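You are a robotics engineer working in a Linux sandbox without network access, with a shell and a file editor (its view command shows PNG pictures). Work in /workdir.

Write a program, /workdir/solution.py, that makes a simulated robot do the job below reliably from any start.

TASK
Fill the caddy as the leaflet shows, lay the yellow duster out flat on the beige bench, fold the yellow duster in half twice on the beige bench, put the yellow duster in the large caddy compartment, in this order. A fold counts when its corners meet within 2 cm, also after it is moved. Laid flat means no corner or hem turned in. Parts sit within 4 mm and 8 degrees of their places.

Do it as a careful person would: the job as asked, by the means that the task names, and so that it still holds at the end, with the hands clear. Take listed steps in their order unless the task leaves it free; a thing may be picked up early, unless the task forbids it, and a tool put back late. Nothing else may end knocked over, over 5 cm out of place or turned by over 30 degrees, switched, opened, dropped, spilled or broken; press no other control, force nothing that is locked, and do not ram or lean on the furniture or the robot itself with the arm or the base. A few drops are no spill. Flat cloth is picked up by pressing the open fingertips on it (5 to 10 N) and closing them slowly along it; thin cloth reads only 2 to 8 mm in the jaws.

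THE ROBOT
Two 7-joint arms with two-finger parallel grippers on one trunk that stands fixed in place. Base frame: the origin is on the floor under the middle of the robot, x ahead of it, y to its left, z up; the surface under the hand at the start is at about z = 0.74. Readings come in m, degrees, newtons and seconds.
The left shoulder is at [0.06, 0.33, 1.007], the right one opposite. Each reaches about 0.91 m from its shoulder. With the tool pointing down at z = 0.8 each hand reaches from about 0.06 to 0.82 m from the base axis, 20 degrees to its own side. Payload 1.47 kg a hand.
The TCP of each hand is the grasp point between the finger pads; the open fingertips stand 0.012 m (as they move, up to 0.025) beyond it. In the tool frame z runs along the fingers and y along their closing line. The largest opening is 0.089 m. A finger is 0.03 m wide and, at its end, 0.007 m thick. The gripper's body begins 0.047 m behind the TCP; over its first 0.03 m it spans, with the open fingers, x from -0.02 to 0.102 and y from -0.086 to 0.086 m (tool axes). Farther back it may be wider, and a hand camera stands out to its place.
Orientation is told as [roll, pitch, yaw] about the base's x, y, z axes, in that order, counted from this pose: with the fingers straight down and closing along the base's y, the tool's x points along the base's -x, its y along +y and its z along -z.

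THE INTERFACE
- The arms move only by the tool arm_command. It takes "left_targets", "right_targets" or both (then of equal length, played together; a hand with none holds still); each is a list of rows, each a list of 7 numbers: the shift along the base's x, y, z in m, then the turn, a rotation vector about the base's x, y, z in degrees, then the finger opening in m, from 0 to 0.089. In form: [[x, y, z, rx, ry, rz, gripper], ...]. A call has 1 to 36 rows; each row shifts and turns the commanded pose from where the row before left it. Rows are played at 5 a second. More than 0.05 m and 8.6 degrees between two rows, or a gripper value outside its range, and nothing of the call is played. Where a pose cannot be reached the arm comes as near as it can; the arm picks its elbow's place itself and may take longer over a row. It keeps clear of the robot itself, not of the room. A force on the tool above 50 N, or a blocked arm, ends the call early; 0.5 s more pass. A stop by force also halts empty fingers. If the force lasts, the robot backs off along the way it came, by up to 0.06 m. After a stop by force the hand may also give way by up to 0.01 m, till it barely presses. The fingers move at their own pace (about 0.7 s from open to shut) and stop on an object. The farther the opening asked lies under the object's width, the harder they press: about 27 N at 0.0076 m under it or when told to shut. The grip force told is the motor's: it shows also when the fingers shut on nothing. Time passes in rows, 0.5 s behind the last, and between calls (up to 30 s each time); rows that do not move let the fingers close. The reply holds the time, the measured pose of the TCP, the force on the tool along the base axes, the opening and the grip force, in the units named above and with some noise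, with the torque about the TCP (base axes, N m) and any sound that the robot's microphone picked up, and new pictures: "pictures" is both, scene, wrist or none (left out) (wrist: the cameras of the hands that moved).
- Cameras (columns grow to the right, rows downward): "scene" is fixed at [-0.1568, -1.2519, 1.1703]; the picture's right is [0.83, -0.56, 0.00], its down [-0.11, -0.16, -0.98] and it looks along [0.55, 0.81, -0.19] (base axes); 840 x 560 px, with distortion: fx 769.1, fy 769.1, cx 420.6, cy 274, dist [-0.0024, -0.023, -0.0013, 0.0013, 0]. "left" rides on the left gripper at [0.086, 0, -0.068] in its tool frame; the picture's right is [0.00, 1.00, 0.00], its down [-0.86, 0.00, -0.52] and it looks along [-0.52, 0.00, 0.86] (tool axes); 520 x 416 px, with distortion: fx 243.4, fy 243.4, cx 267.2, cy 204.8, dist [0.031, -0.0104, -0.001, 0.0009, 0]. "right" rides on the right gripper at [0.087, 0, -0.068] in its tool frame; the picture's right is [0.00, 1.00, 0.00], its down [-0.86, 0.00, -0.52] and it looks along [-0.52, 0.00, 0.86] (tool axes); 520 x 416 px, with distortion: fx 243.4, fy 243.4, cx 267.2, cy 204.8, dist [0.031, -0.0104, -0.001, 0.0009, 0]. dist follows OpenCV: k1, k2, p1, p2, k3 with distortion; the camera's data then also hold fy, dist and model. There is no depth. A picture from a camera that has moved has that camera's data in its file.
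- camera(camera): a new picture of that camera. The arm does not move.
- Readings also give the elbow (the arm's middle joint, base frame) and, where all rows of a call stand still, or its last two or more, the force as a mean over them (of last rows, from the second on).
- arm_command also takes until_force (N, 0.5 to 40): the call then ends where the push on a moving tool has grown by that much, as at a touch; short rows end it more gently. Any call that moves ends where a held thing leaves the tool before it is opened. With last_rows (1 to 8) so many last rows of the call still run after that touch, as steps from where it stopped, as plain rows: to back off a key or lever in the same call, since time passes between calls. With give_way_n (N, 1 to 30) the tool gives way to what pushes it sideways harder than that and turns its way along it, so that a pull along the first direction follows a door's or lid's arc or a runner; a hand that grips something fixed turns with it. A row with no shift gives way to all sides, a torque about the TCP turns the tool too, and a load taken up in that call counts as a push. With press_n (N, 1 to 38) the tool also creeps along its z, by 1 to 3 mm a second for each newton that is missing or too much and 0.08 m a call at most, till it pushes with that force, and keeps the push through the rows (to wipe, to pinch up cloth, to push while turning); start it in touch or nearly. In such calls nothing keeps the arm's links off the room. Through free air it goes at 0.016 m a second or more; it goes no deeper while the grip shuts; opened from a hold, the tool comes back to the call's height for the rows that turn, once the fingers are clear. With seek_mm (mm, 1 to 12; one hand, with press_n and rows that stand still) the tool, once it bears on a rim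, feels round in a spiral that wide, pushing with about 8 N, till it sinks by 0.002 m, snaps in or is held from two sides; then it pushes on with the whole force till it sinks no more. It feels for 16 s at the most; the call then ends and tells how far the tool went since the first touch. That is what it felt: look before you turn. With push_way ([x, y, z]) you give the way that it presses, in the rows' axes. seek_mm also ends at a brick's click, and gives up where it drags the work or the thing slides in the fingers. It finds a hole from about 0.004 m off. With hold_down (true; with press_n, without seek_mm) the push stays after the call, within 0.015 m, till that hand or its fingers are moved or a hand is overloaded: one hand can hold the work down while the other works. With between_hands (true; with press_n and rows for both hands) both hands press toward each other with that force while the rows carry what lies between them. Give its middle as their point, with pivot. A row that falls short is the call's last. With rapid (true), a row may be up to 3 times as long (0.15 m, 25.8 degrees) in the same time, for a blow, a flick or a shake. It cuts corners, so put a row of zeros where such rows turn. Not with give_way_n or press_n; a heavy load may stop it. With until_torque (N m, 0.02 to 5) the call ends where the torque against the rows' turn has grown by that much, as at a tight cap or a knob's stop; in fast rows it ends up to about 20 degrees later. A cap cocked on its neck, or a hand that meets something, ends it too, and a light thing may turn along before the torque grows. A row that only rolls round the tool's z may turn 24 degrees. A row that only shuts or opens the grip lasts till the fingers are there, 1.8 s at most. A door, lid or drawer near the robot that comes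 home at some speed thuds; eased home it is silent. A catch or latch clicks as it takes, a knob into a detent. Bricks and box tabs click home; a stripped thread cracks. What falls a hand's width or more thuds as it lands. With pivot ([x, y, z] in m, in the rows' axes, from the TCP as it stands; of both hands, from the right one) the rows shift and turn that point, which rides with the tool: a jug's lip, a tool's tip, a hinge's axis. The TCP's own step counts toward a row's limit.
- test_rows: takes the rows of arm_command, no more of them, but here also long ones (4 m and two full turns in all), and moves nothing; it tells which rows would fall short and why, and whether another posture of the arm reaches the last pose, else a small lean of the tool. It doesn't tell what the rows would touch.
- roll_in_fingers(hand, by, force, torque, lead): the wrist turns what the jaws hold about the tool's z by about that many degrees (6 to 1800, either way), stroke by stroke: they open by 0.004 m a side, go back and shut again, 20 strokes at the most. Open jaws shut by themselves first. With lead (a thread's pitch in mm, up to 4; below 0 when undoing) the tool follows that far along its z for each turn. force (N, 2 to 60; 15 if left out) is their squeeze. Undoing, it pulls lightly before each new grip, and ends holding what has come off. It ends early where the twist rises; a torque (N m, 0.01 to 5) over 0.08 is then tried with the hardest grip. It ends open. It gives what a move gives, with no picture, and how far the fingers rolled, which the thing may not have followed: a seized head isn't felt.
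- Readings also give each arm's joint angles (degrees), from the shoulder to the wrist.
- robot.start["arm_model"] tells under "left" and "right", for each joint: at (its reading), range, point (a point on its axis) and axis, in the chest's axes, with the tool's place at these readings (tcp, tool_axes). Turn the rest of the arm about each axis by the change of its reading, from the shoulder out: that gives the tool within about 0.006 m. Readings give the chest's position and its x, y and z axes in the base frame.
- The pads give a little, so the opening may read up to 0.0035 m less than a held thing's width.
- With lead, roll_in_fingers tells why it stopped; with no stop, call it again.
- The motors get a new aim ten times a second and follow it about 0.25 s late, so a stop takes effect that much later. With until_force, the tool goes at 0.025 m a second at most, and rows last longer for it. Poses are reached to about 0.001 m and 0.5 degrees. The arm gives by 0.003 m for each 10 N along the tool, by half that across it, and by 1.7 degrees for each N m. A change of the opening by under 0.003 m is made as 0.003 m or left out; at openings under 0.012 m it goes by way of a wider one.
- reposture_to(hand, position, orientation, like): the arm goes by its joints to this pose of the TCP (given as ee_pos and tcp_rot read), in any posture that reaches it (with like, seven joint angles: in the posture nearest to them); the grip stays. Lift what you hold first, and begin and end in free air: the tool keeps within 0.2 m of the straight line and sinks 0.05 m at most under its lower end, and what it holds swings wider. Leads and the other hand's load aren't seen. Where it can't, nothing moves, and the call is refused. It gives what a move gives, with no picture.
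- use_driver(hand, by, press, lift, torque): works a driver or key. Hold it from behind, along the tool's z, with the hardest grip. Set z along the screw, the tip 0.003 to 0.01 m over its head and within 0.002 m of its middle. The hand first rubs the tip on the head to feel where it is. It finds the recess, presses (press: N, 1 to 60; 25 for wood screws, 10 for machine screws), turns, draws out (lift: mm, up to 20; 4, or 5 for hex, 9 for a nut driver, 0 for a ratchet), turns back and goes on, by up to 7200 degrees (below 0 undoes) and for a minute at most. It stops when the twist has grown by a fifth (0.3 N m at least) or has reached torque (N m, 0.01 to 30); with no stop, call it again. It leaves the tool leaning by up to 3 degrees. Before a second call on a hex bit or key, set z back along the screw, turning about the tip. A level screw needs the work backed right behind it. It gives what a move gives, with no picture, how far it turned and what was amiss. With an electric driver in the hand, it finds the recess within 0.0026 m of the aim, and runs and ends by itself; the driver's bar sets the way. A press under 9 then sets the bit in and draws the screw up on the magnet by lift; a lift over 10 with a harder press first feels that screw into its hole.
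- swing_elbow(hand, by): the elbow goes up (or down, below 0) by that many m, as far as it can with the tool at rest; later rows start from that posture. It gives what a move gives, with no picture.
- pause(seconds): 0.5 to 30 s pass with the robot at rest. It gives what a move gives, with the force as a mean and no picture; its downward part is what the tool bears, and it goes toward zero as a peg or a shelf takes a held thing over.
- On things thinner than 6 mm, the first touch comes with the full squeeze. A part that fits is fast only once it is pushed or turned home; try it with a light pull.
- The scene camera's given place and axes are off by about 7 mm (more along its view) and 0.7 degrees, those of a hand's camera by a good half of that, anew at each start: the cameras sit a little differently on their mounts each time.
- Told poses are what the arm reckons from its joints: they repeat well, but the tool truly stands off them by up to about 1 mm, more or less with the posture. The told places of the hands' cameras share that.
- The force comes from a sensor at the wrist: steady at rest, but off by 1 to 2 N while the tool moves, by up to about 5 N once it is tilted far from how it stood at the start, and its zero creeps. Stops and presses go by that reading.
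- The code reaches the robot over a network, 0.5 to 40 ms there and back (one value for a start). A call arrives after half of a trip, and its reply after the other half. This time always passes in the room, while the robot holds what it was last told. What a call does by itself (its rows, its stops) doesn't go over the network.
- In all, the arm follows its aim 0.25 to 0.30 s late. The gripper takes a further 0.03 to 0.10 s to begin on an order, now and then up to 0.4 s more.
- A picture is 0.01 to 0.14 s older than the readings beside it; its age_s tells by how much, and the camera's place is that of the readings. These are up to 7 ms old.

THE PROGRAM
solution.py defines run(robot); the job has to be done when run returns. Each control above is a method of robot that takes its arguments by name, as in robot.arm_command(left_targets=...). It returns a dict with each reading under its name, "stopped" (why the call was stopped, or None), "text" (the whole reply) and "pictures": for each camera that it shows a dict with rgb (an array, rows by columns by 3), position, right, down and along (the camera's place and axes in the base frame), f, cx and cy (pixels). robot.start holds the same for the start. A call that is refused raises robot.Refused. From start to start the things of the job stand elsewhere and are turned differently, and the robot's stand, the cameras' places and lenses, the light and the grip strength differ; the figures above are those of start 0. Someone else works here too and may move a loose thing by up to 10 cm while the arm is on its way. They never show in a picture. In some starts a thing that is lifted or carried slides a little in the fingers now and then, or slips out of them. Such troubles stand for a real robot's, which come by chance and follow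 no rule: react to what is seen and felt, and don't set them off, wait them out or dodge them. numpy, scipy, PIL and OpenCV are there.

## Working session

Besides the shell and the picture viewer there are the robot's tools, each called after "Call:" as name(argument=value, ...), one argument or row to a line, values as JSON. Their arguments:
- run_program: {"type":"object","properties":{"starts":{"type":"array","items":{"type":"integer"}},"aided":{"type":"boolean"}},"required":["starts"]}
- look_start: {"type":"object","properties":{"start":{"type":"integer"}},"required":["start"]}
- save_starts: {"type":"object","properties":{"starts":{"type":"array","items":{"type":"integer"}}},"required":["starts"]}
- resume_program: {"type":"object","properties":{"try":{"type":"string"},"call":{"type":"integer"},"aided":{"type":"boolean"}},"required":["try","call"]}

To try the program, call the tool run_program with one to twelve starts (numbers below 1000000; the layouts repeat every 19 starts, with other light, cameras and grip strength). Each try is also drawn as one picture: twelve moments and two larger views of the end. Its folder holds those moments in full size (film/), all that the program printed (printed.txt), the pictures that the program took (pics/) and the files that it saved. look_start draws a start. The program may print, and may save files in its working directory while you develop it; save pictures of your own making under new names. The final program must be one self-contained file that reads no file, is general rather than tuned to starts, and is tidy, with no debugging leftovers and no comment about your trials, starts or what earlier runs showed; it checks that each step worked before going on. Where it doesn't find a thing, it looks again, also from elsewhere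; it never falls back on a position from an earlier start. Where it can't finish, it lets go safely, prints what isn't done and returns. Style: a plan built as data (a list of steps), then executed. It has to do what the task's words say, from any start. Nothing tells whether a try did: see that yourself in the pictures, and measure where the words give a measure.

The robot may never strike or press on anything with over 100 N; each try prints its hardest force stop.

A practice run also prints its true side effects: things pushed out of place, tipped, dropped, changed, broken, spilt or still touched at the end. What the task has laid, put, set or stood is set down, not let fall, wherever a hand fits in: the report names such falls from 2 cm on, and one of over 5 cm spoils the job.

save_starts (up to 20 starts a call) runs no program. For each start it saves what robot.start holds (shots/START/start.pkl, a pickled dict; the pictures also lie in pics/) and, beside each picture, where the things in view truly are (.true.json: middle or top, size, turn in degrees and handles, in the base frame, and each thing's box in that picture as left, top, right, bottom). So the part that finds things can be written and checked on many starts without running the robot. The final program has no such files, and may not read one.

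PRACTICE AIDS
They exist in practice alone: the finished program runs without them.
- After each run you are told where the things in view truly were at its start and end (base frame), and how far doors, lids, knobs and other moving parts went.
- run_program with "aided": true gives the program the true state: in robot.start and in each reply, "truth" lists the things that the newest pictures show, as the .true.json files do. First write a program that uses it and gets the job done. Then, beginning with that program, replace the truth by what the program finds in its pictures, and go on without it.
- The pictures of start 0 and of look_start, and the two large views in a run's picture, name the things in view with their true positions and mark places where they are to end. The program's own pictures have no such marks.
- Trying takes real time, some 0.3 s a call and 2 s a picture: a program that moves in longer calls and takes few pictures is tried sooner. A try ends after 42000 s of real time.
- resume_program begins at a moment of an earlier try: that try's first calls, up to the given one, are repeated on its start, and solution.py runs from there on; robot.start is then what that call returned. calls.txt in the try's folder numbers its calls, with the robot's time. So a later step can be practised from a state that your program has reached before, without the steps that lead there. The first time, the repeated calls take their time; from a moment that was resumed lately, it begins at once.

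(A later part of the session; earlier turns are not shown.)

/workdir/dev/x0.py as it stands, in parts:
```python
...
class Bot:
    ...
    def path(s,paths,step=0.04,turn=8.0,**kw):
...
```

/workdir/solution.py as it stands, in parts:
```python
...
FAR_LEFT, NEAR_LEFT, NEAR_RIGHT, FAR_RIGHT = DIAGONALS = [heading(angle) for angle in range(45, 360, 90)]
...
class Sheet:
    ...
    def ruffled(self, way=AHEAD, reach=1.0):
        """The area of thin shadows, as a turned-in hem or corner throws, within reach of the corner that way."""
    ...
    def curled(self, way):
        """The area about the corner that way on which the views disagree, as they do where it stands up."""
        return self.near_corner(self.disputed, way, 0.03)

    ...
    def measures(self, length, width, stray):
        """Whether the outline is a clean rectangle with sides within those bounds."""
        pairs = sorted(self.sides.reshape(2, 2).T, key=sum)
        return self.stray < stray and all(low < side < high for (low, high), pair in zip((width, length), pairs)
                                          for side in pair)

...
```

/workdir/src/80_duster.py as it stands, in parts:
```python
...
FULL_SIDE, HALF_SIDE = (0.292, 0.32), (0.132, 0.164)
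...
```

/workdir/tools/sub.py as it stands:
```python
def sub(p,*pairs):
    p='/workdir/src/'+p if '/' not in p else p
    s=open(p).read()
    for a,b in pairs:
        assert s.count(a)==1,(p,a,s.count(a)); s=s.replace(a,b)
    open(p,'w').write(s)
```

```bash
cd /workdir; ls src; wc -l src/*.py; cat src/70_sheet.py
```

```text
00_head.py
10_hands.py
20_view.py
30_things.py
35_fallen.py
40_grips.py
45_rescue.py
50_scene.py
60_caddy.py
70_sheet.py
80_duster.py
90_plan.py
   190 src/00_head.py
   262 src/10_hands.py
    88 src/20_view.py
   214 src/30_things.py
   110 src/35_fallen.py
   110 src/40_grips.py
   218 src/45_rescue.py
   221 src/50_scene.py
   376 src/60_caddy.py
   186 src/70_sheet.py
   466 src/80_duster.py
    50 src/90_plan.py
  2491 total


# ---------------------------------------------------------------- seeing the duster

SIDE = 0.3
STRIDE = 0.002
FAR_LEFT, NEAR_LEFT, NEAR_RIGHT, FAR_RIGHT = DIAGONALS = [heading(angle) for angle in range(45, 360, 90)]


def yellowness(view, bare):
    """For each pixel, from 0 on the bench to 1 on the duster; `bare` are points that mostly lie on bare bench."""
    warm, blue = view.smooth[..., :2].mean(2), view.smooth[..., 2]
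    pixels = view.project(bare)
    tints = view.sample(blue / (warm + 1), pixels)[view.shows(pixels) & (view.sample(warm, pixels) > 50)]
    tints = tints[(tints > 0.55) & (tints < 1.0)]
    expected = warm * (np.median(tints) if len(tints) else 0.75)
    return np.clip((expected - blue) / (expected + 10) / 0.6, 0, 1)


def line_through(points):
    """The middle of the points, their line's direction from first to last, and how far they stray from it."""
    middle = points.mean(0)
    _, spreads, axes = np.linalg.svd(points - middle, full_matrices=False)
    return middle, axes[0] * np.sign(axes[0] @ (points[-1] - points[0])), spreads[1] / math.sqrt(len(points))


def crossing(first, second):
    (start, along, _), (other, other_along, _) = first, second
    return start + along * (left_of(other_along) @ (other - start)) / (left_of(other_along) @ along)


@dataclass
class Pinch:
    """Where a hand's fingertips are, and the tool's yaw: the pleat between them runs along it."""
    point: np.ndarray
    yaw: float

    def moved(self, offset):
        return Pinch(self.point + offset, self.yaw)


class Sheet:
    """The duster's outline, anticlockwise, with how far from flat on the bench each point of it is."""

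    def __init__(self, views, centre, z=BENCH + 0.001):
        self.views, self.points = views, grid(centre, (0.32, 0.36), 0.001, z)
        self.shares = [self.yellow_in(view) for view in views]
        least, most = (np.nan_to_num(pick.reduce(self.shares)) for pick in (np.fmin, np.fmax))
        labels, _ = ndimage.label(ndimage.binary_opening(least > 0.5, iterations=2))
        sizes = np.bincount(labels.ravel(), minlength=2)[1:]
        self.area = sizes.max() * 1e-6
        if self.area < 0.004:
            return
        self.inside = ndimage.binary_fill_holes(ndimage.binary_dilation(labels == 1 + sizes.argmax(), iterations=4)
                                                & (least > 0.5))
        self.area, self.centre = self.inside.sum() * 1e-6, self.points[self.inside].mean(0)
        self.trace()
        around = self.outline + 0.004 * self.outward
        self.whole = (np.any([view.shows(view.project(around)) for view in views], 0).all()
                      and np.isfinite(self.beside(least, [0.004])).all())
        self.raised = np.clip(self.beside(most - least, np.arange(-0.002, 0.02, 0.001)), 0, 1).sum(1) * 0.001
        self.square_up()

    def yellow_in(self, view):
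        """How yellow the view shows each point of the map; not a number where it is hidden or dark."""
        pixels = view.project(self.points)
        shown = view.shows(pixels) & (view.sample(view.light, pixels) > 25)
        return np.where(shown, view.sample(yellowness(view, self.points[::10, ::10]), pixels), np.nan)

    def still_in(self, view):
        """Whether the view shows the duster where it was."""
        return (self.yellow_in(view)[ndimage.binary_erosion(self.inside, iterations=9)] < 0.3).sum() < 300

    def ruffled(self, way=AHEAD, reach=1.0):
        """The area of thin shadows, as a turned-in hem or corner throws, within reach of the corner that way."""
        inner, depths = ndimage.binary_erosion(self.inside, iterations=9), []
        nearest = tuple(ndimage.distance_transform_edt(~ndimage.binary_erosion(self.inside, iterations=5),
                                                       return_distances=False, return_indices=True))
        for view in self.views:
            pixels = view.project(self.points + UP * 0.005)
            light = ndimage.gaussian_filter(np.log(view.sample(view.light, pixels) + 1)[nearest], 1.5)
            depths.append(np.where(view.shows(pixels), ndimage.black_tophat(light, 17), 0))
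        shadows = self.points[inner & (np.median(depths, 0) > 0.05)]
        return (np.linalg.norm(shadows - self.corner(way), axis=1) < reach).sum() * 1e-6

    def curled(self, way):
        """How high the corner that way stands, by how far its tip shifts from view to view."""
        corner = self.corner(way)
        out, near = level(corner - self.centre), np.linalg.norm(self.points - corner, axis=2) < 0.025
        sights = [((corner - view.eye) @ out / (view.eye - corner)[2], (self.points[near & (share > 0.5)] @ out).max())
                  for view, share in zip(self.views, self.shares) if share[near].max() > 0.5]
        slants, tips = np.reshape(sights, (-1, 2)).T
        return np.polyfit(slants, tips, 1)[0] if len(slants) and np.ptp(slants) > 0.25 else 0.0

    def corner(self, way):
        return self.corners[np.argmax(self.corners @ way)]

    def innermost(self):
        """Points on the duster, those first that lie farthest from its outline."""
        depths = ndimage.distance_transform_edt(self.inside)[::15, ::15]
        return self.points[::15, ::15][depths > 15][np.argsort(-depths[depths > 15])]

    def trace(self):
        contours, _ = cv2.findContours(self.inside.astype(np.uint8), cv2.RETR_EXTERNAL, cv2.CHAIN_APPROX_NONE)
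        cells = max(contours, key=len)[:, 0]
        ring = ndimage.gaussian_filter1d(self.points[cells[:, 1], cells[:, 0]], 1.5, axis=0, mode="wrap")
        ring = np.concatenate([ring, ring[:1]])
        run = np.concatenate([[0], np.cumsum(np.linalg.norm(np.diff(ring, axis=0), axis=1))])
        self.outline = np.column_stack([np.interp(np.arange(0, run[-1], STRIDE), run, axis) for axis in ring.T])
        along = np.roll(self.outline, -3, 0) - np.roll(self.outline, 3, 0)
        self.outward = np.cross(along, UP) / np.maximum(np.linalg.norm(along, axis=1, keepdims=True), 1e-9)

    def beside(self, image, offsets):
        """A map's values at those distances outside each point of the outline."""
        spots = self.outline[:, None] + self.outward[:, None] * np.asarray(offsets)[:, None]
        cells = (spots - self.points[0, 0])[..., :2] / 0.001
        return ndimage.map_coordinates(image, np.moveaxis(cells, -1, 0), order=1, cval=np.nan)

    def stretch(self, start, end):
        """The indices of the outline from one to the other."""
        return np.arange(start, start + (end - start) % len(self.outline) + 1) % len(self.outline)

    def spots(self):
        """Places on the outline, each with how much it looks like a true corner."""
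        ring, arm = self.outline, round(0.024 / STRIDE)
        back, ahead = (np.roll(ring, side * arm, 0) - ring for side in (1, -1))
        angles = np.degrees(np.arctan2(np.cross(ahead, back)[:, 2], (ahead * back).sum(1))) % 360
        sharp = (angles == ndimage.minimum_filter1d(angles, 2 * arm, mode="wrap")) & (angles < 135)
        spots = [(k, 0.0) for k in range(0, len(ring), arm) if 150 < angles[k] < 200]
        for k in np.flatnonzero(sharp):
            sides = self.stretch(k - 18, k - 3), self.stretch(k + 3, k + 18)
            before, after = (line_through(ring[side]) for side in sides)
            angle = math.degrees(math.acos(np.clip(-before[1] @ after[1], -1, 1)))
            blunt = norm(crossing(before, after) - ring[k]) if 30 < angle < 150 else 0.0
            raised = float(np.nanmean(self.raised[self.stretch(k - 15, k + 15)]))
            spots.append((int(k), 1 / (1 + ((angle - 90) / 18) ** 2 + (blunt / 0.006) ** 2 + (raised / 0.005) ** 2
                                       + ((before[2] + after[2]) / 0.0015) ** 2)))
        return spots

    def hem_pinch(self, index, way, inward):
        """The pinch so far inside the outline, with its yaw along the outline: anticlockwise for a way of 1."""
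        behind, here, ahead = self.outline.take([index - 6 * way, index, index + 6 * way], 0, mode="wrap")
        return Pinch(at(here + inward * way * left_of(level(ahead - behind)), BENCH), bearing(ahead - behind))

    def pairs(self, inward):
        """Pairs of pinches, those first that are likeliest to lie on one near hem; corners are left free to hang."""
        options = []
        for (start, merit), (end, other_merit) in permutations(self.spots(), 2):
            between, (first, second) = self.stretch(start, end), self.outline[[start, end]]
            apart = norm(second - first)
            if apart < 0.315 and len(between) * STRIDE < 0.33:
                score = merit + other_merit + 0.3 * np.mean(self.raised[between] < 0.004) + apart - first[0] - second[0]
                score += 0.7 * (apart > 0.285 and min(merit, other_merit) > 0.1)
                for inset in (25, 17, 9):
                    pair = (self.hem_pinch(start + inset * (merit > 0), 1, inward),
                            self.hem_pinch(end - inset * (other_merit > 0), -1, inward))
                    if norm(pair[0].point - pair[1].point) > 0.135:
                        options.append((score + 0.004 * inset, pair))
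        return [pair for _, pair in sorted(options, key=lambda option: -option[0])]

    def square_up(self):
        """Fits four straight sides: their corners and lengths, the outline's worst stray and its bluntest corner."""
        rough = cv2.boxPoints(cv2.minAreaRect(np.float32(self.outline[:, :2] * 1000))) / 1000
        ends = sorted(int(np.argmin(np.linalg.norm(self.outline[:, :2] - corner, axis=1))) for corner in rough)
        sides = [self.outline[self.stretch(start, end)] for start, end in zip(ends, np.roll(ends, -1))]
        self.corners, self.stray = self.outline[ends], 1.0
        if min(map(len, sides)) >= 20:
            lines = [line_through(side[3:-3]) for side in sides]
            self.corners = np.array([crossing(lines[k - 1], lines[k]) for k in range(4)])
            strays = [np.abs((side - middle) @ left_of(along)).max() for side, (middle, along, _) in zip(sides, lines)]
            self.stray = max(*strays, *np.linalg.norm(self.corners - self.outline[ends], axis=1) / 2)
        self.sides = np.linalg.norm(np.roll(self.corners, -1, 0) - self.corners, axis=1)
        self.blunt = np.linalg.norm(self.corners - self.outline[ends], axis=1).max()

    def measures(self, length, width, stray):
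        """Whether the outline is a clean rectangle with sides within those bounds."""
        pairs = sorted(self.sides.reshape(2, 2).T, key=sum)
        return self.stray < stray and all(low < side < high for (low, high), pair in zip((width, length), pairs)
                                          for side in pair)

    def side_facing(self, way):
        """The pose of the middle of the side that faces that way, with x across the duster, and the span across."""
        middles = (self.corners + np.roll(self.corners, -1, 0)) / 2
        spans = np.roll(middles, 2, 0) - middles
        k = np.argmin([level(span) @ way for span in spans])
        return Pose(*middles[k, :2], bearing(spans[k])), norm(spans[k])
```

```bash
cd /workdir; cat src/80_duster.py src/90*.py
```

```text
# ---------------------------------------------------------------- handling the duster

HEM_PINCH, FOLD_PINCH = 0.04, 0.05
HANGING = 0.273
FULL_SIDE, HALF_SIDE = (0.292, 0.32), (0.132, 0.164)
OVERHANG, TURNING_ROOM = 0.025, 0.04
FOLD_HOLD, STOW_HOLD = Pose(0, 0.016, 0), Pose(0, 0.03, 0)
COMPARTMENT = Pose(0, 0.054, 0)

# Ways to lay hanging cloth, as (x, height): first from the bench's edge, then from where the hands end.
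LAY_OPEN = ((0.08, 0.298), (-0.03, 0.29), (-0.03, 0.2), (0.1, 0.17)), ((-0.09, 0.08), (0.0, 0.005))
LAY_HALVED = ((0.06, 0.16), (-0.025, 0.155), (-0.025, 0.1), (0.06, 0.085)), ((-0.06, 0.055), (0.0, 0.005))
BRUSH_HEM = (), ((0.0, 0.006), (0.07, 0.006), (0.06, 0.06))


def swing(start, end, count=6):
    """Stages from one to the other, rising first; a pair of hands turns about its middle."""
    stages, middles = [], [np.mean([pinch.point for pinch in ends.values()], 0) for ends in (start, end)]
    for share in np.linspace(0, 1, count + 1)[1:]:
        late = share ** 1.5
        middle = middles[0] + (middles[1] - middles[0]) * vec(late, late, share ** 0.7)
        stages.append({})
        for hand in start:
            before, after = start[hand].point - middles[0], end[hand].point - middles[1]
            arm = heading(bearing(before) + late * wrap(bearing(after) - bearing(before)))
            stages[-1][hand] = Pinch(middle + arm * (norm(before) + late * (norm(after) - norm(before))),
                                     start[hand].yaw + late * (end[hand].yaw - start[hand].yaw))
    return stages


def standby(pinches):
    """The stage from which the hands go down to the pinches: high above them and well apart."""
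    middle = np.mean([pinch.point for pinch in pinches.values()], 0)
    return {hand: pinch.moved(level(pinch.point - middle) * max(0.12 - norm(pinch.point - middle), 0) + UP * 0.19)
            for hand, pinch in pinches.items()}


def edgewise(side, x, height, tilt, opening=0.0):
    """The left hand's aim with the nearer pad's front edge at x of the side's frame and the fingers tilted along x."""
    ahead = heading(side.yaw)
    lean = turn(-left_of(ahead) * tilt)
    axes = lean @ tool(side.yaw + 90)
    middle = side.world((x, 0, BENCH + height)) + lean @ ahead * max(opening, 0.004) / 2
    return Aim(middle - axes[:, 2] * tip_length(opening), axes, opening)


def scooping(side, over):
    """Aims that bring one finger under a side that overhangs the bench so far, and those that shut the other on it."""
    way = [(-0.012, 0.09, 30), (-0.008, 0.003, 30), (0.012, -0.031, 30), (over - 0.006, -0.012, 33),
           (over - 0.004, 0.004, 38), (over + 0.002, 0.009, 40)]
    return ([edgewise(side, *stage, OPEN) for stage in way],
            [edgewise(side, over + 0.002, 0.01, 40, opening)
             for opening in (0.07, 0.055, 0.04, 0.028, 0.016, 0.006, 0, 0, 0)])


def turning_over(side, over, length):
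    """Aims that carry a held side over in a low arc, in which the cloth's own curve keeps its corners up."""
    end = length - over - 0.01
    way = [(over + 0.01, 0.028, 28), (over + 0.03, 0.048, 12), (over + 0.06, 0.06, 0), (end - 0.11, 0.055, 0),
           (end - 0.03, 0.04, 0), (end - 0.008, 0.027, 0), (end, 0.014, 0)]
    return [edgewise(side.then(Pose(0, 0, 0.6)), *stage) for stage in way]


class Folder:
    """Spreads, folds and stows the duster."""

    def __init__(self, hands, scene):
        self.hands = hands
        self.scene = scene
        self.centre = self.sheet = None
        self.rounds = 0

    def see(self):
        """Finds the duster's outline, from above and from three sides."""
        hands, spot = self.hands, self.work_spot()
        hands.rise(LEFT)
        hands.park(RIGHT)
        places = [spot, spot - vec(0, 0.25, 0), at(self.scene.caddy.then(COMPARTMENT).centre, BENCH), spot]
        for centre in places if self.centre is None else [self.centre, *places]:
            for _ in range(2):
                views = [hands.look_from(LEFT, *self.viewpoint(centre, 180, 0))]
                sheet = Sheet(views, centre)
                if sheet.area < 0.004:
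                    break
                centre = at(sheet.centre, BENCH)
                views += [hands.look_from(LEFT, *self.viewpoint(centre, yaw, 32)) for yaw in (90, 215, 335)]
                sheet = Sheet(views, centre)
                if sheet.area >= 0.004 and sheet.whole:
                    log('SEE',round(sheet.area/0.09,3),round(sheet.stray,4),np.round(sheet.sides*1000),'curl',round(max(map(sheet.curled,DIAGONALS))*1e3),'blunt',round(sheet.blunt*1000,1),'ruf',round(sheet.ruffled()*1e6),tcloth()); log('CURL',[round(sheet.curled(d)*1e3) for d in DIAGONALS],tcurl())  #DEV
                    self.sheet, self.centre = sheet, centre
                    return sheet
        raise Trouble("the duster was not found")

    def viewpoint(self, target, yaw, slant):
        """The reachable pose nearest to one that looks at the target along that heading and slant."""
        options = []
        for change, less, nearer in product((0, 20, -20), (0, 8, 16, 24), (0, 0.05, 0.1, 0.15, 0.25)):
            eye = target + 0.4 * UP - heading(yaw + change) * (0.4 * math.tan(math.radians(slant - less)) - 0.06)
            axes = tool(yaw + change, min(max(CAMERA_TILT - slant + less, 0), 40))
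            place = eye - axes @ CAMERA_IN_TOOL + nearer * level(SHOULDER[LEFT] - eye)
            options.append((abs(change) / 40 + less / 8 + nearer / 0.04, place, axes))
        for _, place, axes in sorted(options, key=lambda option: option[0]):
            if self.hands.posture(LEFT, place, axes) is not None:
                return place, axes
        raise Trouble("the duster lies out of sight")

    def fingertips(self, hand, pinch, opening=0.0, most=32):
        """The aim that puts the fingertips there, leaning no more than reach needs; or None."""
        out = at(pinch.point - SHOULDER[hand], 0.0)
        for lean in range(0, most + 1, 4):
            axes = leaning(pinch.yaw, left_of(level(out)) * lean * (1 if norm(out) < 0.3 else -1))
            place = pinch.point - axes[:, 2] * tip_length(opening) + UP * abs(axes[2, 1]) * (opening / 2 + 0.004)
            if self.hands.posture(hand, place, axes, opening) is not None:
                return Aim(place, axes)
        return None

    def aims(self, stages, opening=0.0, most=32):
        """Each hand's aims through the stages; None if any of them is out of reach or too near to something."""
        paths, obstacles = {hand: [] for hand in stages[0]}, self.scene.obstacles()
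        body = np.concatenate([box(*block) for block in gripper_blocks(opening)])
        for stage in stages:
            for hand, pinch in stage.items():
                aim = self.fingertips(hand, pinch, opening, most)
                if aim is None or gripper_gaps(aim.place, aim.axes, opening, obstacles).min() < 0.008:
                    return None
                paths[hand].append(aim)
            for one, other in permutations([path[-1] for path in paths.values()], 2):
                if gripper_gaps(one.place, one.axes, opening, body @ other.axes.T + other.place).min() < 0.004:
                    return None
        return paths

    def laying(self, end, way):
        """The stages of a way that draws hanging cloth over the bench's edge, which combs it straight, to its end."""
        edge = self.scene.edge - next(iter(end.values())).point[0]
        return [{hand: pinch.moved(vec(start + x, 0, height)) for hand, pinch in end.items()}
                for start, curve in zip((edge, 0.0), way) for x, height in curve]

    def can_pinch(self, pinches, opening):
        return self.aims([pinches], opening, 0) and self.aims([standby(pinches)])

    def pinch(self, pinches, opening):
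        """Takes the duster at those places; tells whether each hand holds it."""
        hands = self.hands
        low = {hand: Aim(pinch.point + UP * (0.0045 + tip_length(opening)), tool(pinch.yaw))
               for hand, pinch in pinches.items()}
        for hand, (high,) in self.aims([standby(pinches)]).items():
            hands.rise(hand)
            hands.travel(hand, high.place, high.axes)
        if not self.unmoved(LEFT if LEFT in pinches else RIGHT):
            return False
        down = {hand: [Aim(aim.place + UP * 0.07, aim.axes, opening), aim] for hand, aim in low.items()}
        if hands.move(down, step=0.03):
            hands.move({hand: [Aim()] * 6 + [Aim(opening=0.0)] * 3 for hand in pinches}, press_n=7)
        log('PINCH',[hands.width(h) for h in pinches],[np.round((hands.place(h)-low[h].place)*1000,1) for h in pinches])  #DEV
        if not self.holds(pinches):
            self.release(pinches, opening)
        return self.holds(pinches)

    def unmoved(self, hand):
        return self.sheet.still_in(self.hands.look(hand))

    def holds(self, hands):
        return all(0.0012 < self.hands.width(hand) < 0.018 and self.hands.aim[hand].opening == 0 for hand in hands)

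    def release(self, hands, opening):
        self.hands.move({hand: [Aim(opening=opening)] * 3 + [Aim(self.hands.aim[hand].place + UP * 0.06)]
                         for hand in hands}, step=0.03)

    def set_down(self):
        """Lays the duster on the work spot if a hand still holds it, and frees both hands."""
        hands, spot = self.hands, self.work_spot()
        holder = next((hand for hand in HANDS if self.holds([hand])), None)
        log('SETDOWN',holder,tcloth())  #DEV
        for hand in HANDS:
            if hand != holder:
                hands.grip([hand], HEM_PINCH)
                hands.park(hand)
        if holder:
            yaw = hands.arm[holder].outward(spot) + 180
            high, *down = (self.fingertips(holder, Pinch(spot + vec(x, 0, height), yaw))
                           for x, height in ((-0.1, 0.36), (-0.1, 0.26), (0.06, 0.02)))
            hands.rise(holder, high.place[2])
            hands.travel(holder, high.place, high.axes)
            hands.go(holder, *down, step=0.025)
            self.release([holder], 0.06)
            self.centre = spot

    def fetch(self, attempt):
        """Takes the duster with one hand from wherever it lies and sets it down on the work spot."""
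        for point, hand, yaw in product(self.sheet.innermost()[:150], HANDS, np.arange(0, 360, 45) + 100 * attempt):
            pinches = {hand: Pinch(at(point, BENCH + 0.006), yaw)}
            if self.can_pinch(pinches, FOLD_PINCH):
                log('FETCH',pinches)  #DEV
                self.hands.park(RIGHT if hand == LEFT else LEFT)
                self.pinch(pinches, FOLD_PINCH)
                return self.set_down()
        raise Trouble("the duster cannot be reached")

    def stretch(self):
        """Moves the hands apart until the cloth between them is taut; tells how far apart they are then."""
        hands = self.hands
        left, right = (hands.aim[hand].place for hand in HANDS)
        way = level(left - right)
        more = way * (0.36 - norm(left - right)) / 2
        hands.move({LEFT: [Aim(left + more)], RIGHT: [Aim(right - more)]}, step=0.002, until_force=2.5)
        hands.move({hand: [Aim(hands.aim[hand].place - side * 0.002 * way)] for hand, side in zip(HANDS, (1, -1))})
        log('STRETCH',round(norm(hands.place(LEFT) - hands.place(RIGHT)),4))  #DEV
        return norm(hands.aim[LEFT].place - hands.aim[RIGHT].place)

    def spreading(self, spot, yaws, apart, way=LAY_OPEN):
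        """The stages of a way that leaves the duster on the spot, held by its far hem with the hands so far apart."""
        return self.laying({hand: Pinch(spot + vec(HANGING - SIDE / 2, side * apart / 2, 0), yaws[hand])
                            for hand, side in zip(HANDS, (1, -1))}, way)

    def work_spot(self):
        """The middle of a free square of bench on which both hands can spread the duster."""
        obstacles, yaws = self.scene.obstacles(), {LEFT: -90, RIGHT: 90}
        for back, aside in sorted(product((0, 0.04, 0.08), np.arange(0, 0.3, 0.02)), key=sum):
            spot = vec(max(self.scene.edge + 0.19, 0.5) + back, -aside, BENCH)
            if (np.abs(obstacles - spot)[:, :2].max(1).min() > SIDE / 2 + 0.04
                    and self.aims(self.spreading(spot, yaws, SIDE))
                    and self.aims(self.spreading(spot, yaws, SIDE, BRUSH_HEM), 0.06)):
                return spot
        raise Trouble("there is no room to spread the duster")

    def ways_to_open(self, spot, inward):
        """Yields pinches on the outline, best first, with the hands' yaws once aloft and their aims on the way up."""
        for ends in self.sheet.pairs(inward)[:400]:
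            for pair, flips in product((ends, ends[::-1]), product((0, 180), repeat=2)):
                axis, apart = bearing(pair[0].point - pair[1].point), norm(pair[0].point - pair[1].point)
                pinches = {hand: Pinch(one.point, one.yaw + flip) for hand, one, flip in zip(HANDS, pair, flips)}
                yaws = {hand: pinches[hand].yaw + wrap(90 - axis) + wrap(axis + facing - one.yaw)
                        for hand, one, facing in zip(HANDS, pair, (180, 0))}
                if abs(wrap(90 - axis)) < 110 and self.can_pinch(pinches, HEM_PINCH):
                    lift = self.aims(swing(pinches, self.spreading(spot, yaws, apart)[0]))
                    if lift and all(self.aims(self.spreading(spot, yaws, span)) for span in (apart, SIDE)):
                        log('PAIR',inward,round(apart,3),round(axis),flips,tnear(pair[0].point),tnear(pair[1].point))  #DEV
                        yield pinches, yaws, lift

    def open_out(self, attempt):
        """Takes the duster by two places near its outline, stretches it in the air and lays it down again.

        Where it lies double, every other pinch is set farther in, so as to take the upper layer alone."""
        hands, share = self.hands, self.sheet.area / SIDE ** 2
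        doubled = share < 0.7 and attempt % 2 == 0 and (attempt > 0 or self.rounds > 1)
        inward = 0.034 if doubled else 0.016 + 0.002 * (attempt % 3)
        spot = self.work_spot() - AHEAD * 0.05 * (share < 0.3)
        pinches, yaws, lift = next(self.ways_to_open(spot, inward), (None,) * 3)
        if pinches is None:
            return self.fetch(attempt)
        if not self.pinch(pinches, HEM_PINCH):
            return None
        self.centre = spot
        if hands.move(lift) and self.holds(HANDS):
            apart = self.stretch()
            lay, brush = (self.aims(self.spreading(spot, yaws, apart, way), opening)
                          for way, opening in ((LAY_OPEN, 0.0), (BRUSH_HEM, 0.06)))
            if lay and hands.move({hand: lay[hand][1:] for hand in HANDS}, step=0.02):
                hands.grip(HANDS, 0.06)
                return hands.move(brush, step=0.012) if brush else self.release(HANDS, 0.06)
        return self.set_down()

    def lies_flat(self, leeway):
        """Whether the duster is a smooth, full square. The corner that will end on top must lie the flattest."""
        sheet = self.sheet
        curl = max(*map(sheet.curled, DIAGONALS), 3 * sheet.curled(FAR_RIGHT))
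        return (sheet.measures(FULL_SIDE, FULL_SIDE, 0.0075 * leeway) and sheet.blunt < 0.0085 * leeway
                and curl < 350e-6 * leeway ** 2 and sheet.ruffled() < 100e-6 * leeway)

    def spread(self):
        """Lays the duster out flat on the work spot."""
        self.rounds += 1
        if self.rounds > 1:
            self.set_down()
        for attempt in range(24):
            sheet = self.see()
            if self.lies_flat(np.clip(0.8 + 0.05 * attempt, 1, 1.5)) and norm(sheet.centre - self.work_spot()) < 0.06:
                return
            self.open_out(attempt)
        raise Trouble("the duster does not lie flat")

    def ways_to_halve(self):
        """Yields pinches at both ends of the duster's middle line, and the hands' aims from there on."""
        side, width = self.sheet.side_facing(heading(90))
        places, y = [side.world((x, 0, BENCH)) for x in (0.019, width - 0.019)], self.work_spot()[1]
        for most, ahead, flips in product((0, 8, 16, 24), (0, 0.04, 0.08, 0.12), product((0, 180), repeat=2)):
            middle = vec(self.scene.edge + 0.245 + ahead, y, BENCH)
            pinches, end = {}, {}
            for hand, place, sign, flip in zip(HANDS, places, (1, -1), flips):
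                yaw = flip - 90 * sign
                pinches[hand] = Pinch(place, yaw + wrap(side.yaw + 90))
                end[hand] = Pinch(middle + vec(0, sign * (width / 2 - 0.019), 0), yaw)
            lay = self.laying(end, LAY_HALVED)
            paths = self.can_pinch(pinches, FOLD_PINCH) and self.aims(swing(pinches, lay[0], 4) + lay[1:], 0.0, most)
            if paths:
                log('HALVE',most,ahead,flips,pinches,end)  #DEV
                yield pinches, paths, middle - vec(SIDE / 4, 0, 0)

    def check_fold(self, length, stray, *corners):
        """Raises unless the duster is a clean rectangle that long, smooth about its loose corners."""
        sheet = self.sheet
        if not sheet.measures(length, HALF_SIDE, stray) or any(sheet.ruffled(way, 0.07) > 200e-6 for way in corners):
            raise Trouble("the duster's corners do not meet")

    def halve(self):
        """Lifts the flat duster by its middle line, so that the halves hang together, and lays it down."""
        pinches, paths, centre = next(self.ways_to_halve(), (None,) * 3)
        if pinches is None or not self.pinch(pinches, FOLD_PINCH):
            raise Trouble("the duster could not be taken by its middle")
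        if not (self.hands.move(paths, step=0.017) and self.holds(HANDS)):
            raise Trouble("the duster was lost while it was folded")
        self.release(HANDS, 0.02)
        self.centre = centre
        self.see()
        peek(self.hands,'halved')  #DEV
        self.check_fold(FULL_SIDE, 0.014, NEAR_LEFT, NEAR_RIGHT)

    def reaches(self, aims):
        return all(self.hands.posture(LEFT, aim.place, aim.axes, aim.opening) is not None for aim in aims)

    def hover(self, aim):
        """Brings the open left hand to the aim; tells whether the duster still lies as seen."""
        hands = self.hands
        hands.rise(LEFT, aim.place[2])
        hands.travel(LEFT, aim.place, aim.axes)
        hands.grip([LEFT], OPEN, 2)
        return self.unmoved(LEFT)

    def slide(self, start, goal):
        """Presses the open fingertips on the duster at one pose and drags it to another; tells whether it did."""
        hands, twist, options = self.hands, wrap(goal.yaw - start.yaw), []
        turned = goal.centre + vec(TURNING_ROOM * abs(twist) / 90, 0, 0)
        way = [(start.centre + share * (turned - start.centre), share) for share in np.linspace(0, 1, 7)]
        for yaw in (90, -90, 0, 180):
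            stages = [Aim(at(place, BENCH + 0.004 + tip_length(OPEN)), tool(start.yaw + yaw + share * twist), OPEN)
                      for place, share in way + [(goal.centre, 1.0)]]
            if self.reaches(stages):
                postures = [hands.posture(LEFT, aim.place, aim.axes) for aim in stages]
                if np.abs(np.diff(postures, axis=0)).max() < 90:
                    options.append((np.abs(postures)[:, 6].max() + 50 * (yaw % 180 == 0), stages))
        if not options:
            raise Trouble("the duster cannot be reached to slide it")
        _, stages = min(options, key=lambda option: option[0])
        log('SLIDE',start,goal,yaw_and_lean(stages[0].axes)[0])  #DEV
        if not self.hover(replace(stages[0], place=stages[0].place + UP * 0.14)):
            return False
        hands.go(LEFT, Aim(stages[0].place + UP * 0.005), step=0.03)
        for _ in range(4):
            hands.move({LEFT: [Aim()] * 8}, press_n=3)
            if hands.force(LEFT)[2] > 2:
                break
        for aim in stages:
            aim.place[2] = hands.aim[LEFT].place[2]
        hands.go(LEFT, *stages[1:], step=0.008, spin=5, press_n=3)
        hands.shift(LEFT, UP * 0.08)
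        self.centre = at(goal.centre, BENCH)
        return True

    def bring_to_edge(self, way, y, length):
        """Slides the duster, that long, until its side that faces that way overhangs the bench; gives that side."""
        for _ in range(6):
            side, span = self.sheet.side_facing(way)
            log('SIDE',side,round(span,4),round(self.scene.edge-side.x,4))  #DEV
            if span < length - 0.008:
                side = side.then(Pose(span - length, 0, 0))
            elif abs(self.scene.edge - side.x - OVERHANG) < 0.004 and abs(side.yaw) < 3 and abs(side.y - y) < 0.02:
                return side
            middle, area = Pose(length / 2, 0, 0), self.sheet.area
            if self.slide(side.then(middle), Pose(self.scene.edge - OVERHANG, y, 0).then(middle)):
                way = heading(180)
            if abs(self.see().area / area - 1) > 0.15:
                break
        raise Trouble("the duster did not slide to the bench's edge")

    def station(self, length, hold):
        """The y at which the duster, that long, can be turned, taken at the bench's edge and carried over."""
        obstacles = cKDTree(self.scene.obstacles()[:, :2])
        for y in np.arange(0.02, -0.2, -0.02):
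            side = Pose(self.scene.edge - OVERHANG, y, 0)
            held, middles = side.then(hold), side.world(box(length / 2 + vec(0, TURNING_ROOM), [0], [0]))
            if (obstacles.query(middles[:, :2])[0].min() > math.hypot(length, SIDE / 2) / 2 + 0.02
                    and self.reaches(scooping(held, OVERHANG)[0] + turning_over(held, OVERHANG, length))):
                return y
        raise Trouble("the bench's edge cannot be reached")

    def take_side(self, way, hold, least):
        """Grips the side that faces that way through all its layers, at least that thick, so far off its middle.

        Gives the pose of the place held, its overhang and the duster's length from there."""
        hands, (_, length) = self.hands, self.sheet.side_facing(way)
        y = self.station(length, hold)
        for _ in range(3):
            side = self.bring_to_edge(way, y, length)
            peek(self.hands,'edge')  #DEV
            way, held, over = heading(180), side.then(hold), self.scene.edge - side.x
            scoop, shut = scooping(held, over)
            if self.hover(scoop[0]):
                if hands.go(LEFT, *scoop[1:3], step=0.02) and hands.go(LEFT, *scoop[3:], *shut, step=0.008):
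                    log('TAKE',hands.width(LEFT),hands.squeeze(LEFT))  #DEV
                    if least < hands.width(LEFT) < least + 0.004:
                        return held, over, length
                    hands.go(LEFT, *shut[4::-1], scoop[-1])
                hands.shift(LEFT, vec(-0.03, 0, 0.06), step=0.01)
            self.see()
        raise Trouble("the duster's side could not be gripped")

    def let_fall_flat(self):
        """Opens a little and draws the fingers up, so that the side held upright falls flat."""
        self.hands.grip([LEFT], 0.021)
        self.hands.shift(LEFT, UP * 0.05, step=0.01)

    def quarter(self):
        """Takes one end of the once folded duster and lays it on the other."""
        held, over, length = self.take_side(heading(270), FOLD_HOLD, 0.0022)
        if not (self.hands.go(LEFT, *turning_over(held, over, length), step=0.015) and self.holds([LEFT])):
            raise Trouble("the duster was lost while it was folded")
        self.let_fall_flat()
        self.centre = held.world((0.75 * length, 0, BENCH))
        self.see()
        log('QUARTER',held.sees(self.sheet.side_facing(heading(180))[0]),round(length,4)); peek(self.hands,'quartered')  #DEV
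        self.check_fold(HALF_SIDE, 0.011, FAR_LEFT)

    def stowing(self, over, length):
        """Aims that lower the hanging duster at the compartment's far wall and lay it toward the near one."""
        side, hang = self.scene.caddy.then(COMPARTMENT).then(Pose(-length / 2, STOW_HOLD.y, 0)), length - over
        way = [(0.0, hang + 0.185), (length - 0.04, hang + 0.075), (length - 0.02, hang + 0.04),
               (length + 0.018, hang + 0.014)]
        way += [(length + 0.008 - (hang + 0.002) * math.sin(angle), 0.021 + (hang - 0.021) * math.cos(angle))
                for angle in np.radians((8, 25, 45, 65, 90))]
        aims = [next((aim for aim in (edgewise(side, x, height, tilt) for tilt in range(10, 55, 3))
                      if self.reaches([aim])), None) for x, height in way]
        if any(aim is None for aim in aims):
            raise Trouble("the large compartment cannot be reached")
        return aims

    def stow(self):
        """Takes the folded duster by its four loose hems and lays it in the large compartment."""
        hands, scene = self.hands, self.scene
        held, over, length = self.take_side(heading(90), STOW_HOLD, 0.0036)
        lift = [edgewise(held, over + x, height, tilt)
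                for x, height, tilt in ((0.01, 0.05, 35), (0.05, 0.12, 20), (0.09, 0.3, 10))]
        above = self.stowing(over, length)[0]
        if not (hands.go(LEFT, *lift, step=0.025) and hands.travel(LEFT, above.place, above.axes)):
            raise Trouble("the duster was lost on its way to the caddy")
        hands.wait([LEFT], 1)
        scene.find_caddy([hands.look(LEFT)])
        log('CADDY',scene.caddy,tpose('caddy'),hands.width(LEFT))  #DEV
        aims = self.stowing(over, length)
        if not (self.holds([LEFT]) and hands.go(LEFT, *aims[1:3], step=0.02) and hands.go(LEFT, *aims[3:], step=0.012)):
            raise Trouble("the duster could not be lowered into the caddy")
        self.let_fall_flat()
        self.check_stowed()

    def check_stowed(self):
        """Raises unless the duster lies on the large compartment's floor, with its corners still together."""
        hands, scene = self.hands, self.scene
        self.centre = at(scene.caddy.then(COMPARTMENT).centre, BENCH)
        views = [hands.look_from(LEFT, *self.viewpoint(self.centre, yaw, 8)) for yaw in (180, 90, 250)]
        scene.find_caddy(views)
        sheet = self.sheet = Sheet(scene.uncovered(views), self.centre, CADDY_FLOOR + 0.006)
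        peek(hands,'stowed'); log('STOWED',round(sheet.area/0.09,3),round(sheet.stray,4),np.round(sheet.sides*1000),'ruf',round(sheet.ruffled()*1e6),np.round(scene.caddy.then(COMPARTMENT).local(sheet.corners)[:,:2]*1000).tolist(),tcloth())  #DEV
        if sheet.area < 0.004 or np.abs(scene.caddy.then(COMPARTMENT).local(sheet.corners)[:, :2]).max() > 0.105:
            raise Trouble("the duster is not in the large compartment")
        self.check_fold(HALF_SIDE, 0.012, NEAR_LEFT)


# ---------------------------------------------------------------- the job

@dataclass
class Step:
    """One step of the job. Its action checks its own result; if that fails, the job goes back to the step named."""
    name: str
    action: Callable
    again_from: str = None


def make_plan(scene, packer, folder):
    survey, spread = "find the kit", "lay the duster out flat"
    return [Step(survey, scene.survey, again_from=survey),
            *[Step(f"put the {part.name} in its place", partial(packer.fit, part)) for part in KIT],
            Step("check the filled caddy", packer.review),
            Step(spread, folder.spread, again_from=spread),
            Step("fold the duster in half", folder.halve, again_from=spread),
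            Step("fold the duster in half again", folder.quarter, again_from=spread),
            Step("put the duster in the large compartment", folder.stow, again_from=spread),
            Step("check the caddy once more", packer.review)]


def execute(plan, retries=5):
    """Works through the plan; gives the steps that are not done."""
    names, index = [step.name for step in plan], 0
    while index < len(plan):
        try:
            log('STEP',names[index])  #DEV
            plan[index].action()
            index += 1
        except Trouble as trouble:
            print(f"Could not {names[index]}: {trouble}.")
            if plan[index].again_from is None or retries == 0:
                break
            index, retries = names.index(plan[index].again_from), retries - 1
    return names[index:]


def run(robot):
    hands = Hands(robot)
    scene = Scene(hands)
    hands.park(RIGHT)
    undone = execute(make_plan(scene, Packer(hands, scene), Folder(hands, scene)))
    for hand in HANDS:
        with suppress(Trouble):
            hands.let_go(hand)
            hands.park(hand)
    print("Not done: " + "; ".join(undone) + "." if undone else "The job is done.")
```

```bash
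cd /workdir; cat > tools/a.py <<'E'
import sys; sys.path.insert(0,'tools')
from sub import sub
sub('80_duster.py',("""        curl = max(*map(sheet.curled, DIAGONALS), 3 * sheet.curled(FAR_RIGHT))
        return (sheet.measures(FULL_SIDE, FULL_SIDE, 0.0075 * leeway) and sheet.blunt < 0.0085 * leeway
                and curl < 350e-6 * leeway ** 2 and sheet.ruffled() < 100e-6 * leeway)
""","""        return (sheet.measures(FULL_SIDE, FULL_SIDE, 0.008 * leeway) and sheet.blunt < 0.0095 * leeway
                and sheet.curled(FAR_RIGHT) < 0.0095 * leeway and max(map(sheet.curled, DIAGONALS)) < 0.015 * leeway
                and sheet.ruffled() < 100e-6 * leeway)
"""))
E
python tools/a.py; cat tools/final.sh; tools/final.sh; python tools/names.py; awk 'length>120' solution.py | head; grep -n "log(\|peek\|tcloth\|DEV\|truth" solution.py | head; wc solution.py; cat tools/firstflat.py | head -40
```

```text
#!/bin/bash
cd /workdir; cat src/*.py | grep -v '#DEV' > solution.py; python -m py_compile solution.py && rm -rf __pycache__; wc -l solution.py
2450 solution.py
unused []
lines 2450 long []
656:    mean, _ = level_map(views, lambda view: np.log(view.smooth @ BRIGHT + 10), points)
766:    tints = np.log(view.smooth + 4) @ np.array([(1, -1, 0), (-1, 0, 1), (0, 1, 0)], np.float32).T
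781:    colours = np.moveaxis(np.log(view.sample(view.rgb, view.project(patch)) + 10), 2, 0)
1845:            light = ndimage.gaussian_filter(np.log(view.sample(view.light, pixels) + 1)[nearest], 1.5)
  2450  14800 127141 solution.py
import glob,re,sys,numpy as np
n=int(sys.argv[1])
for f in sorted(sum((glob.glob(f'/workdir/runs/{a}_*/log.txt') for a in sys.argv[2:]),[])):
    k=0; last=None
    for l in open(f):
        m=re.match(r'SEE (\S+) (\S+) \[(.*?)\] curl (\d+) blunt (\S+) ruf (\d+) open ([\d.]+) top (\S+) gaps \[(.*?)\].* z \[(.*)\]',l)
        if m and float(m[7])>0.9:
            k+=1
            if k>n: break
            s=np.array(m[3].split(),float); g=np.array(m[9].split(','),int)
            print(f.split('/')[-2][-3:],'str',round(float(m[2])*1000,1),'sides',int(s.min()),int(s.max()),'curl',m[4],'bl',m[5],'ruf',m[6],'| open',m[7],'top',round(float(m[8])*1000-741),'g',g[:4].min(),g[4]-g[5],'z',m[10].replace(', ','/'))
        if l.startswith('HALVE'): print('    H'); break
```

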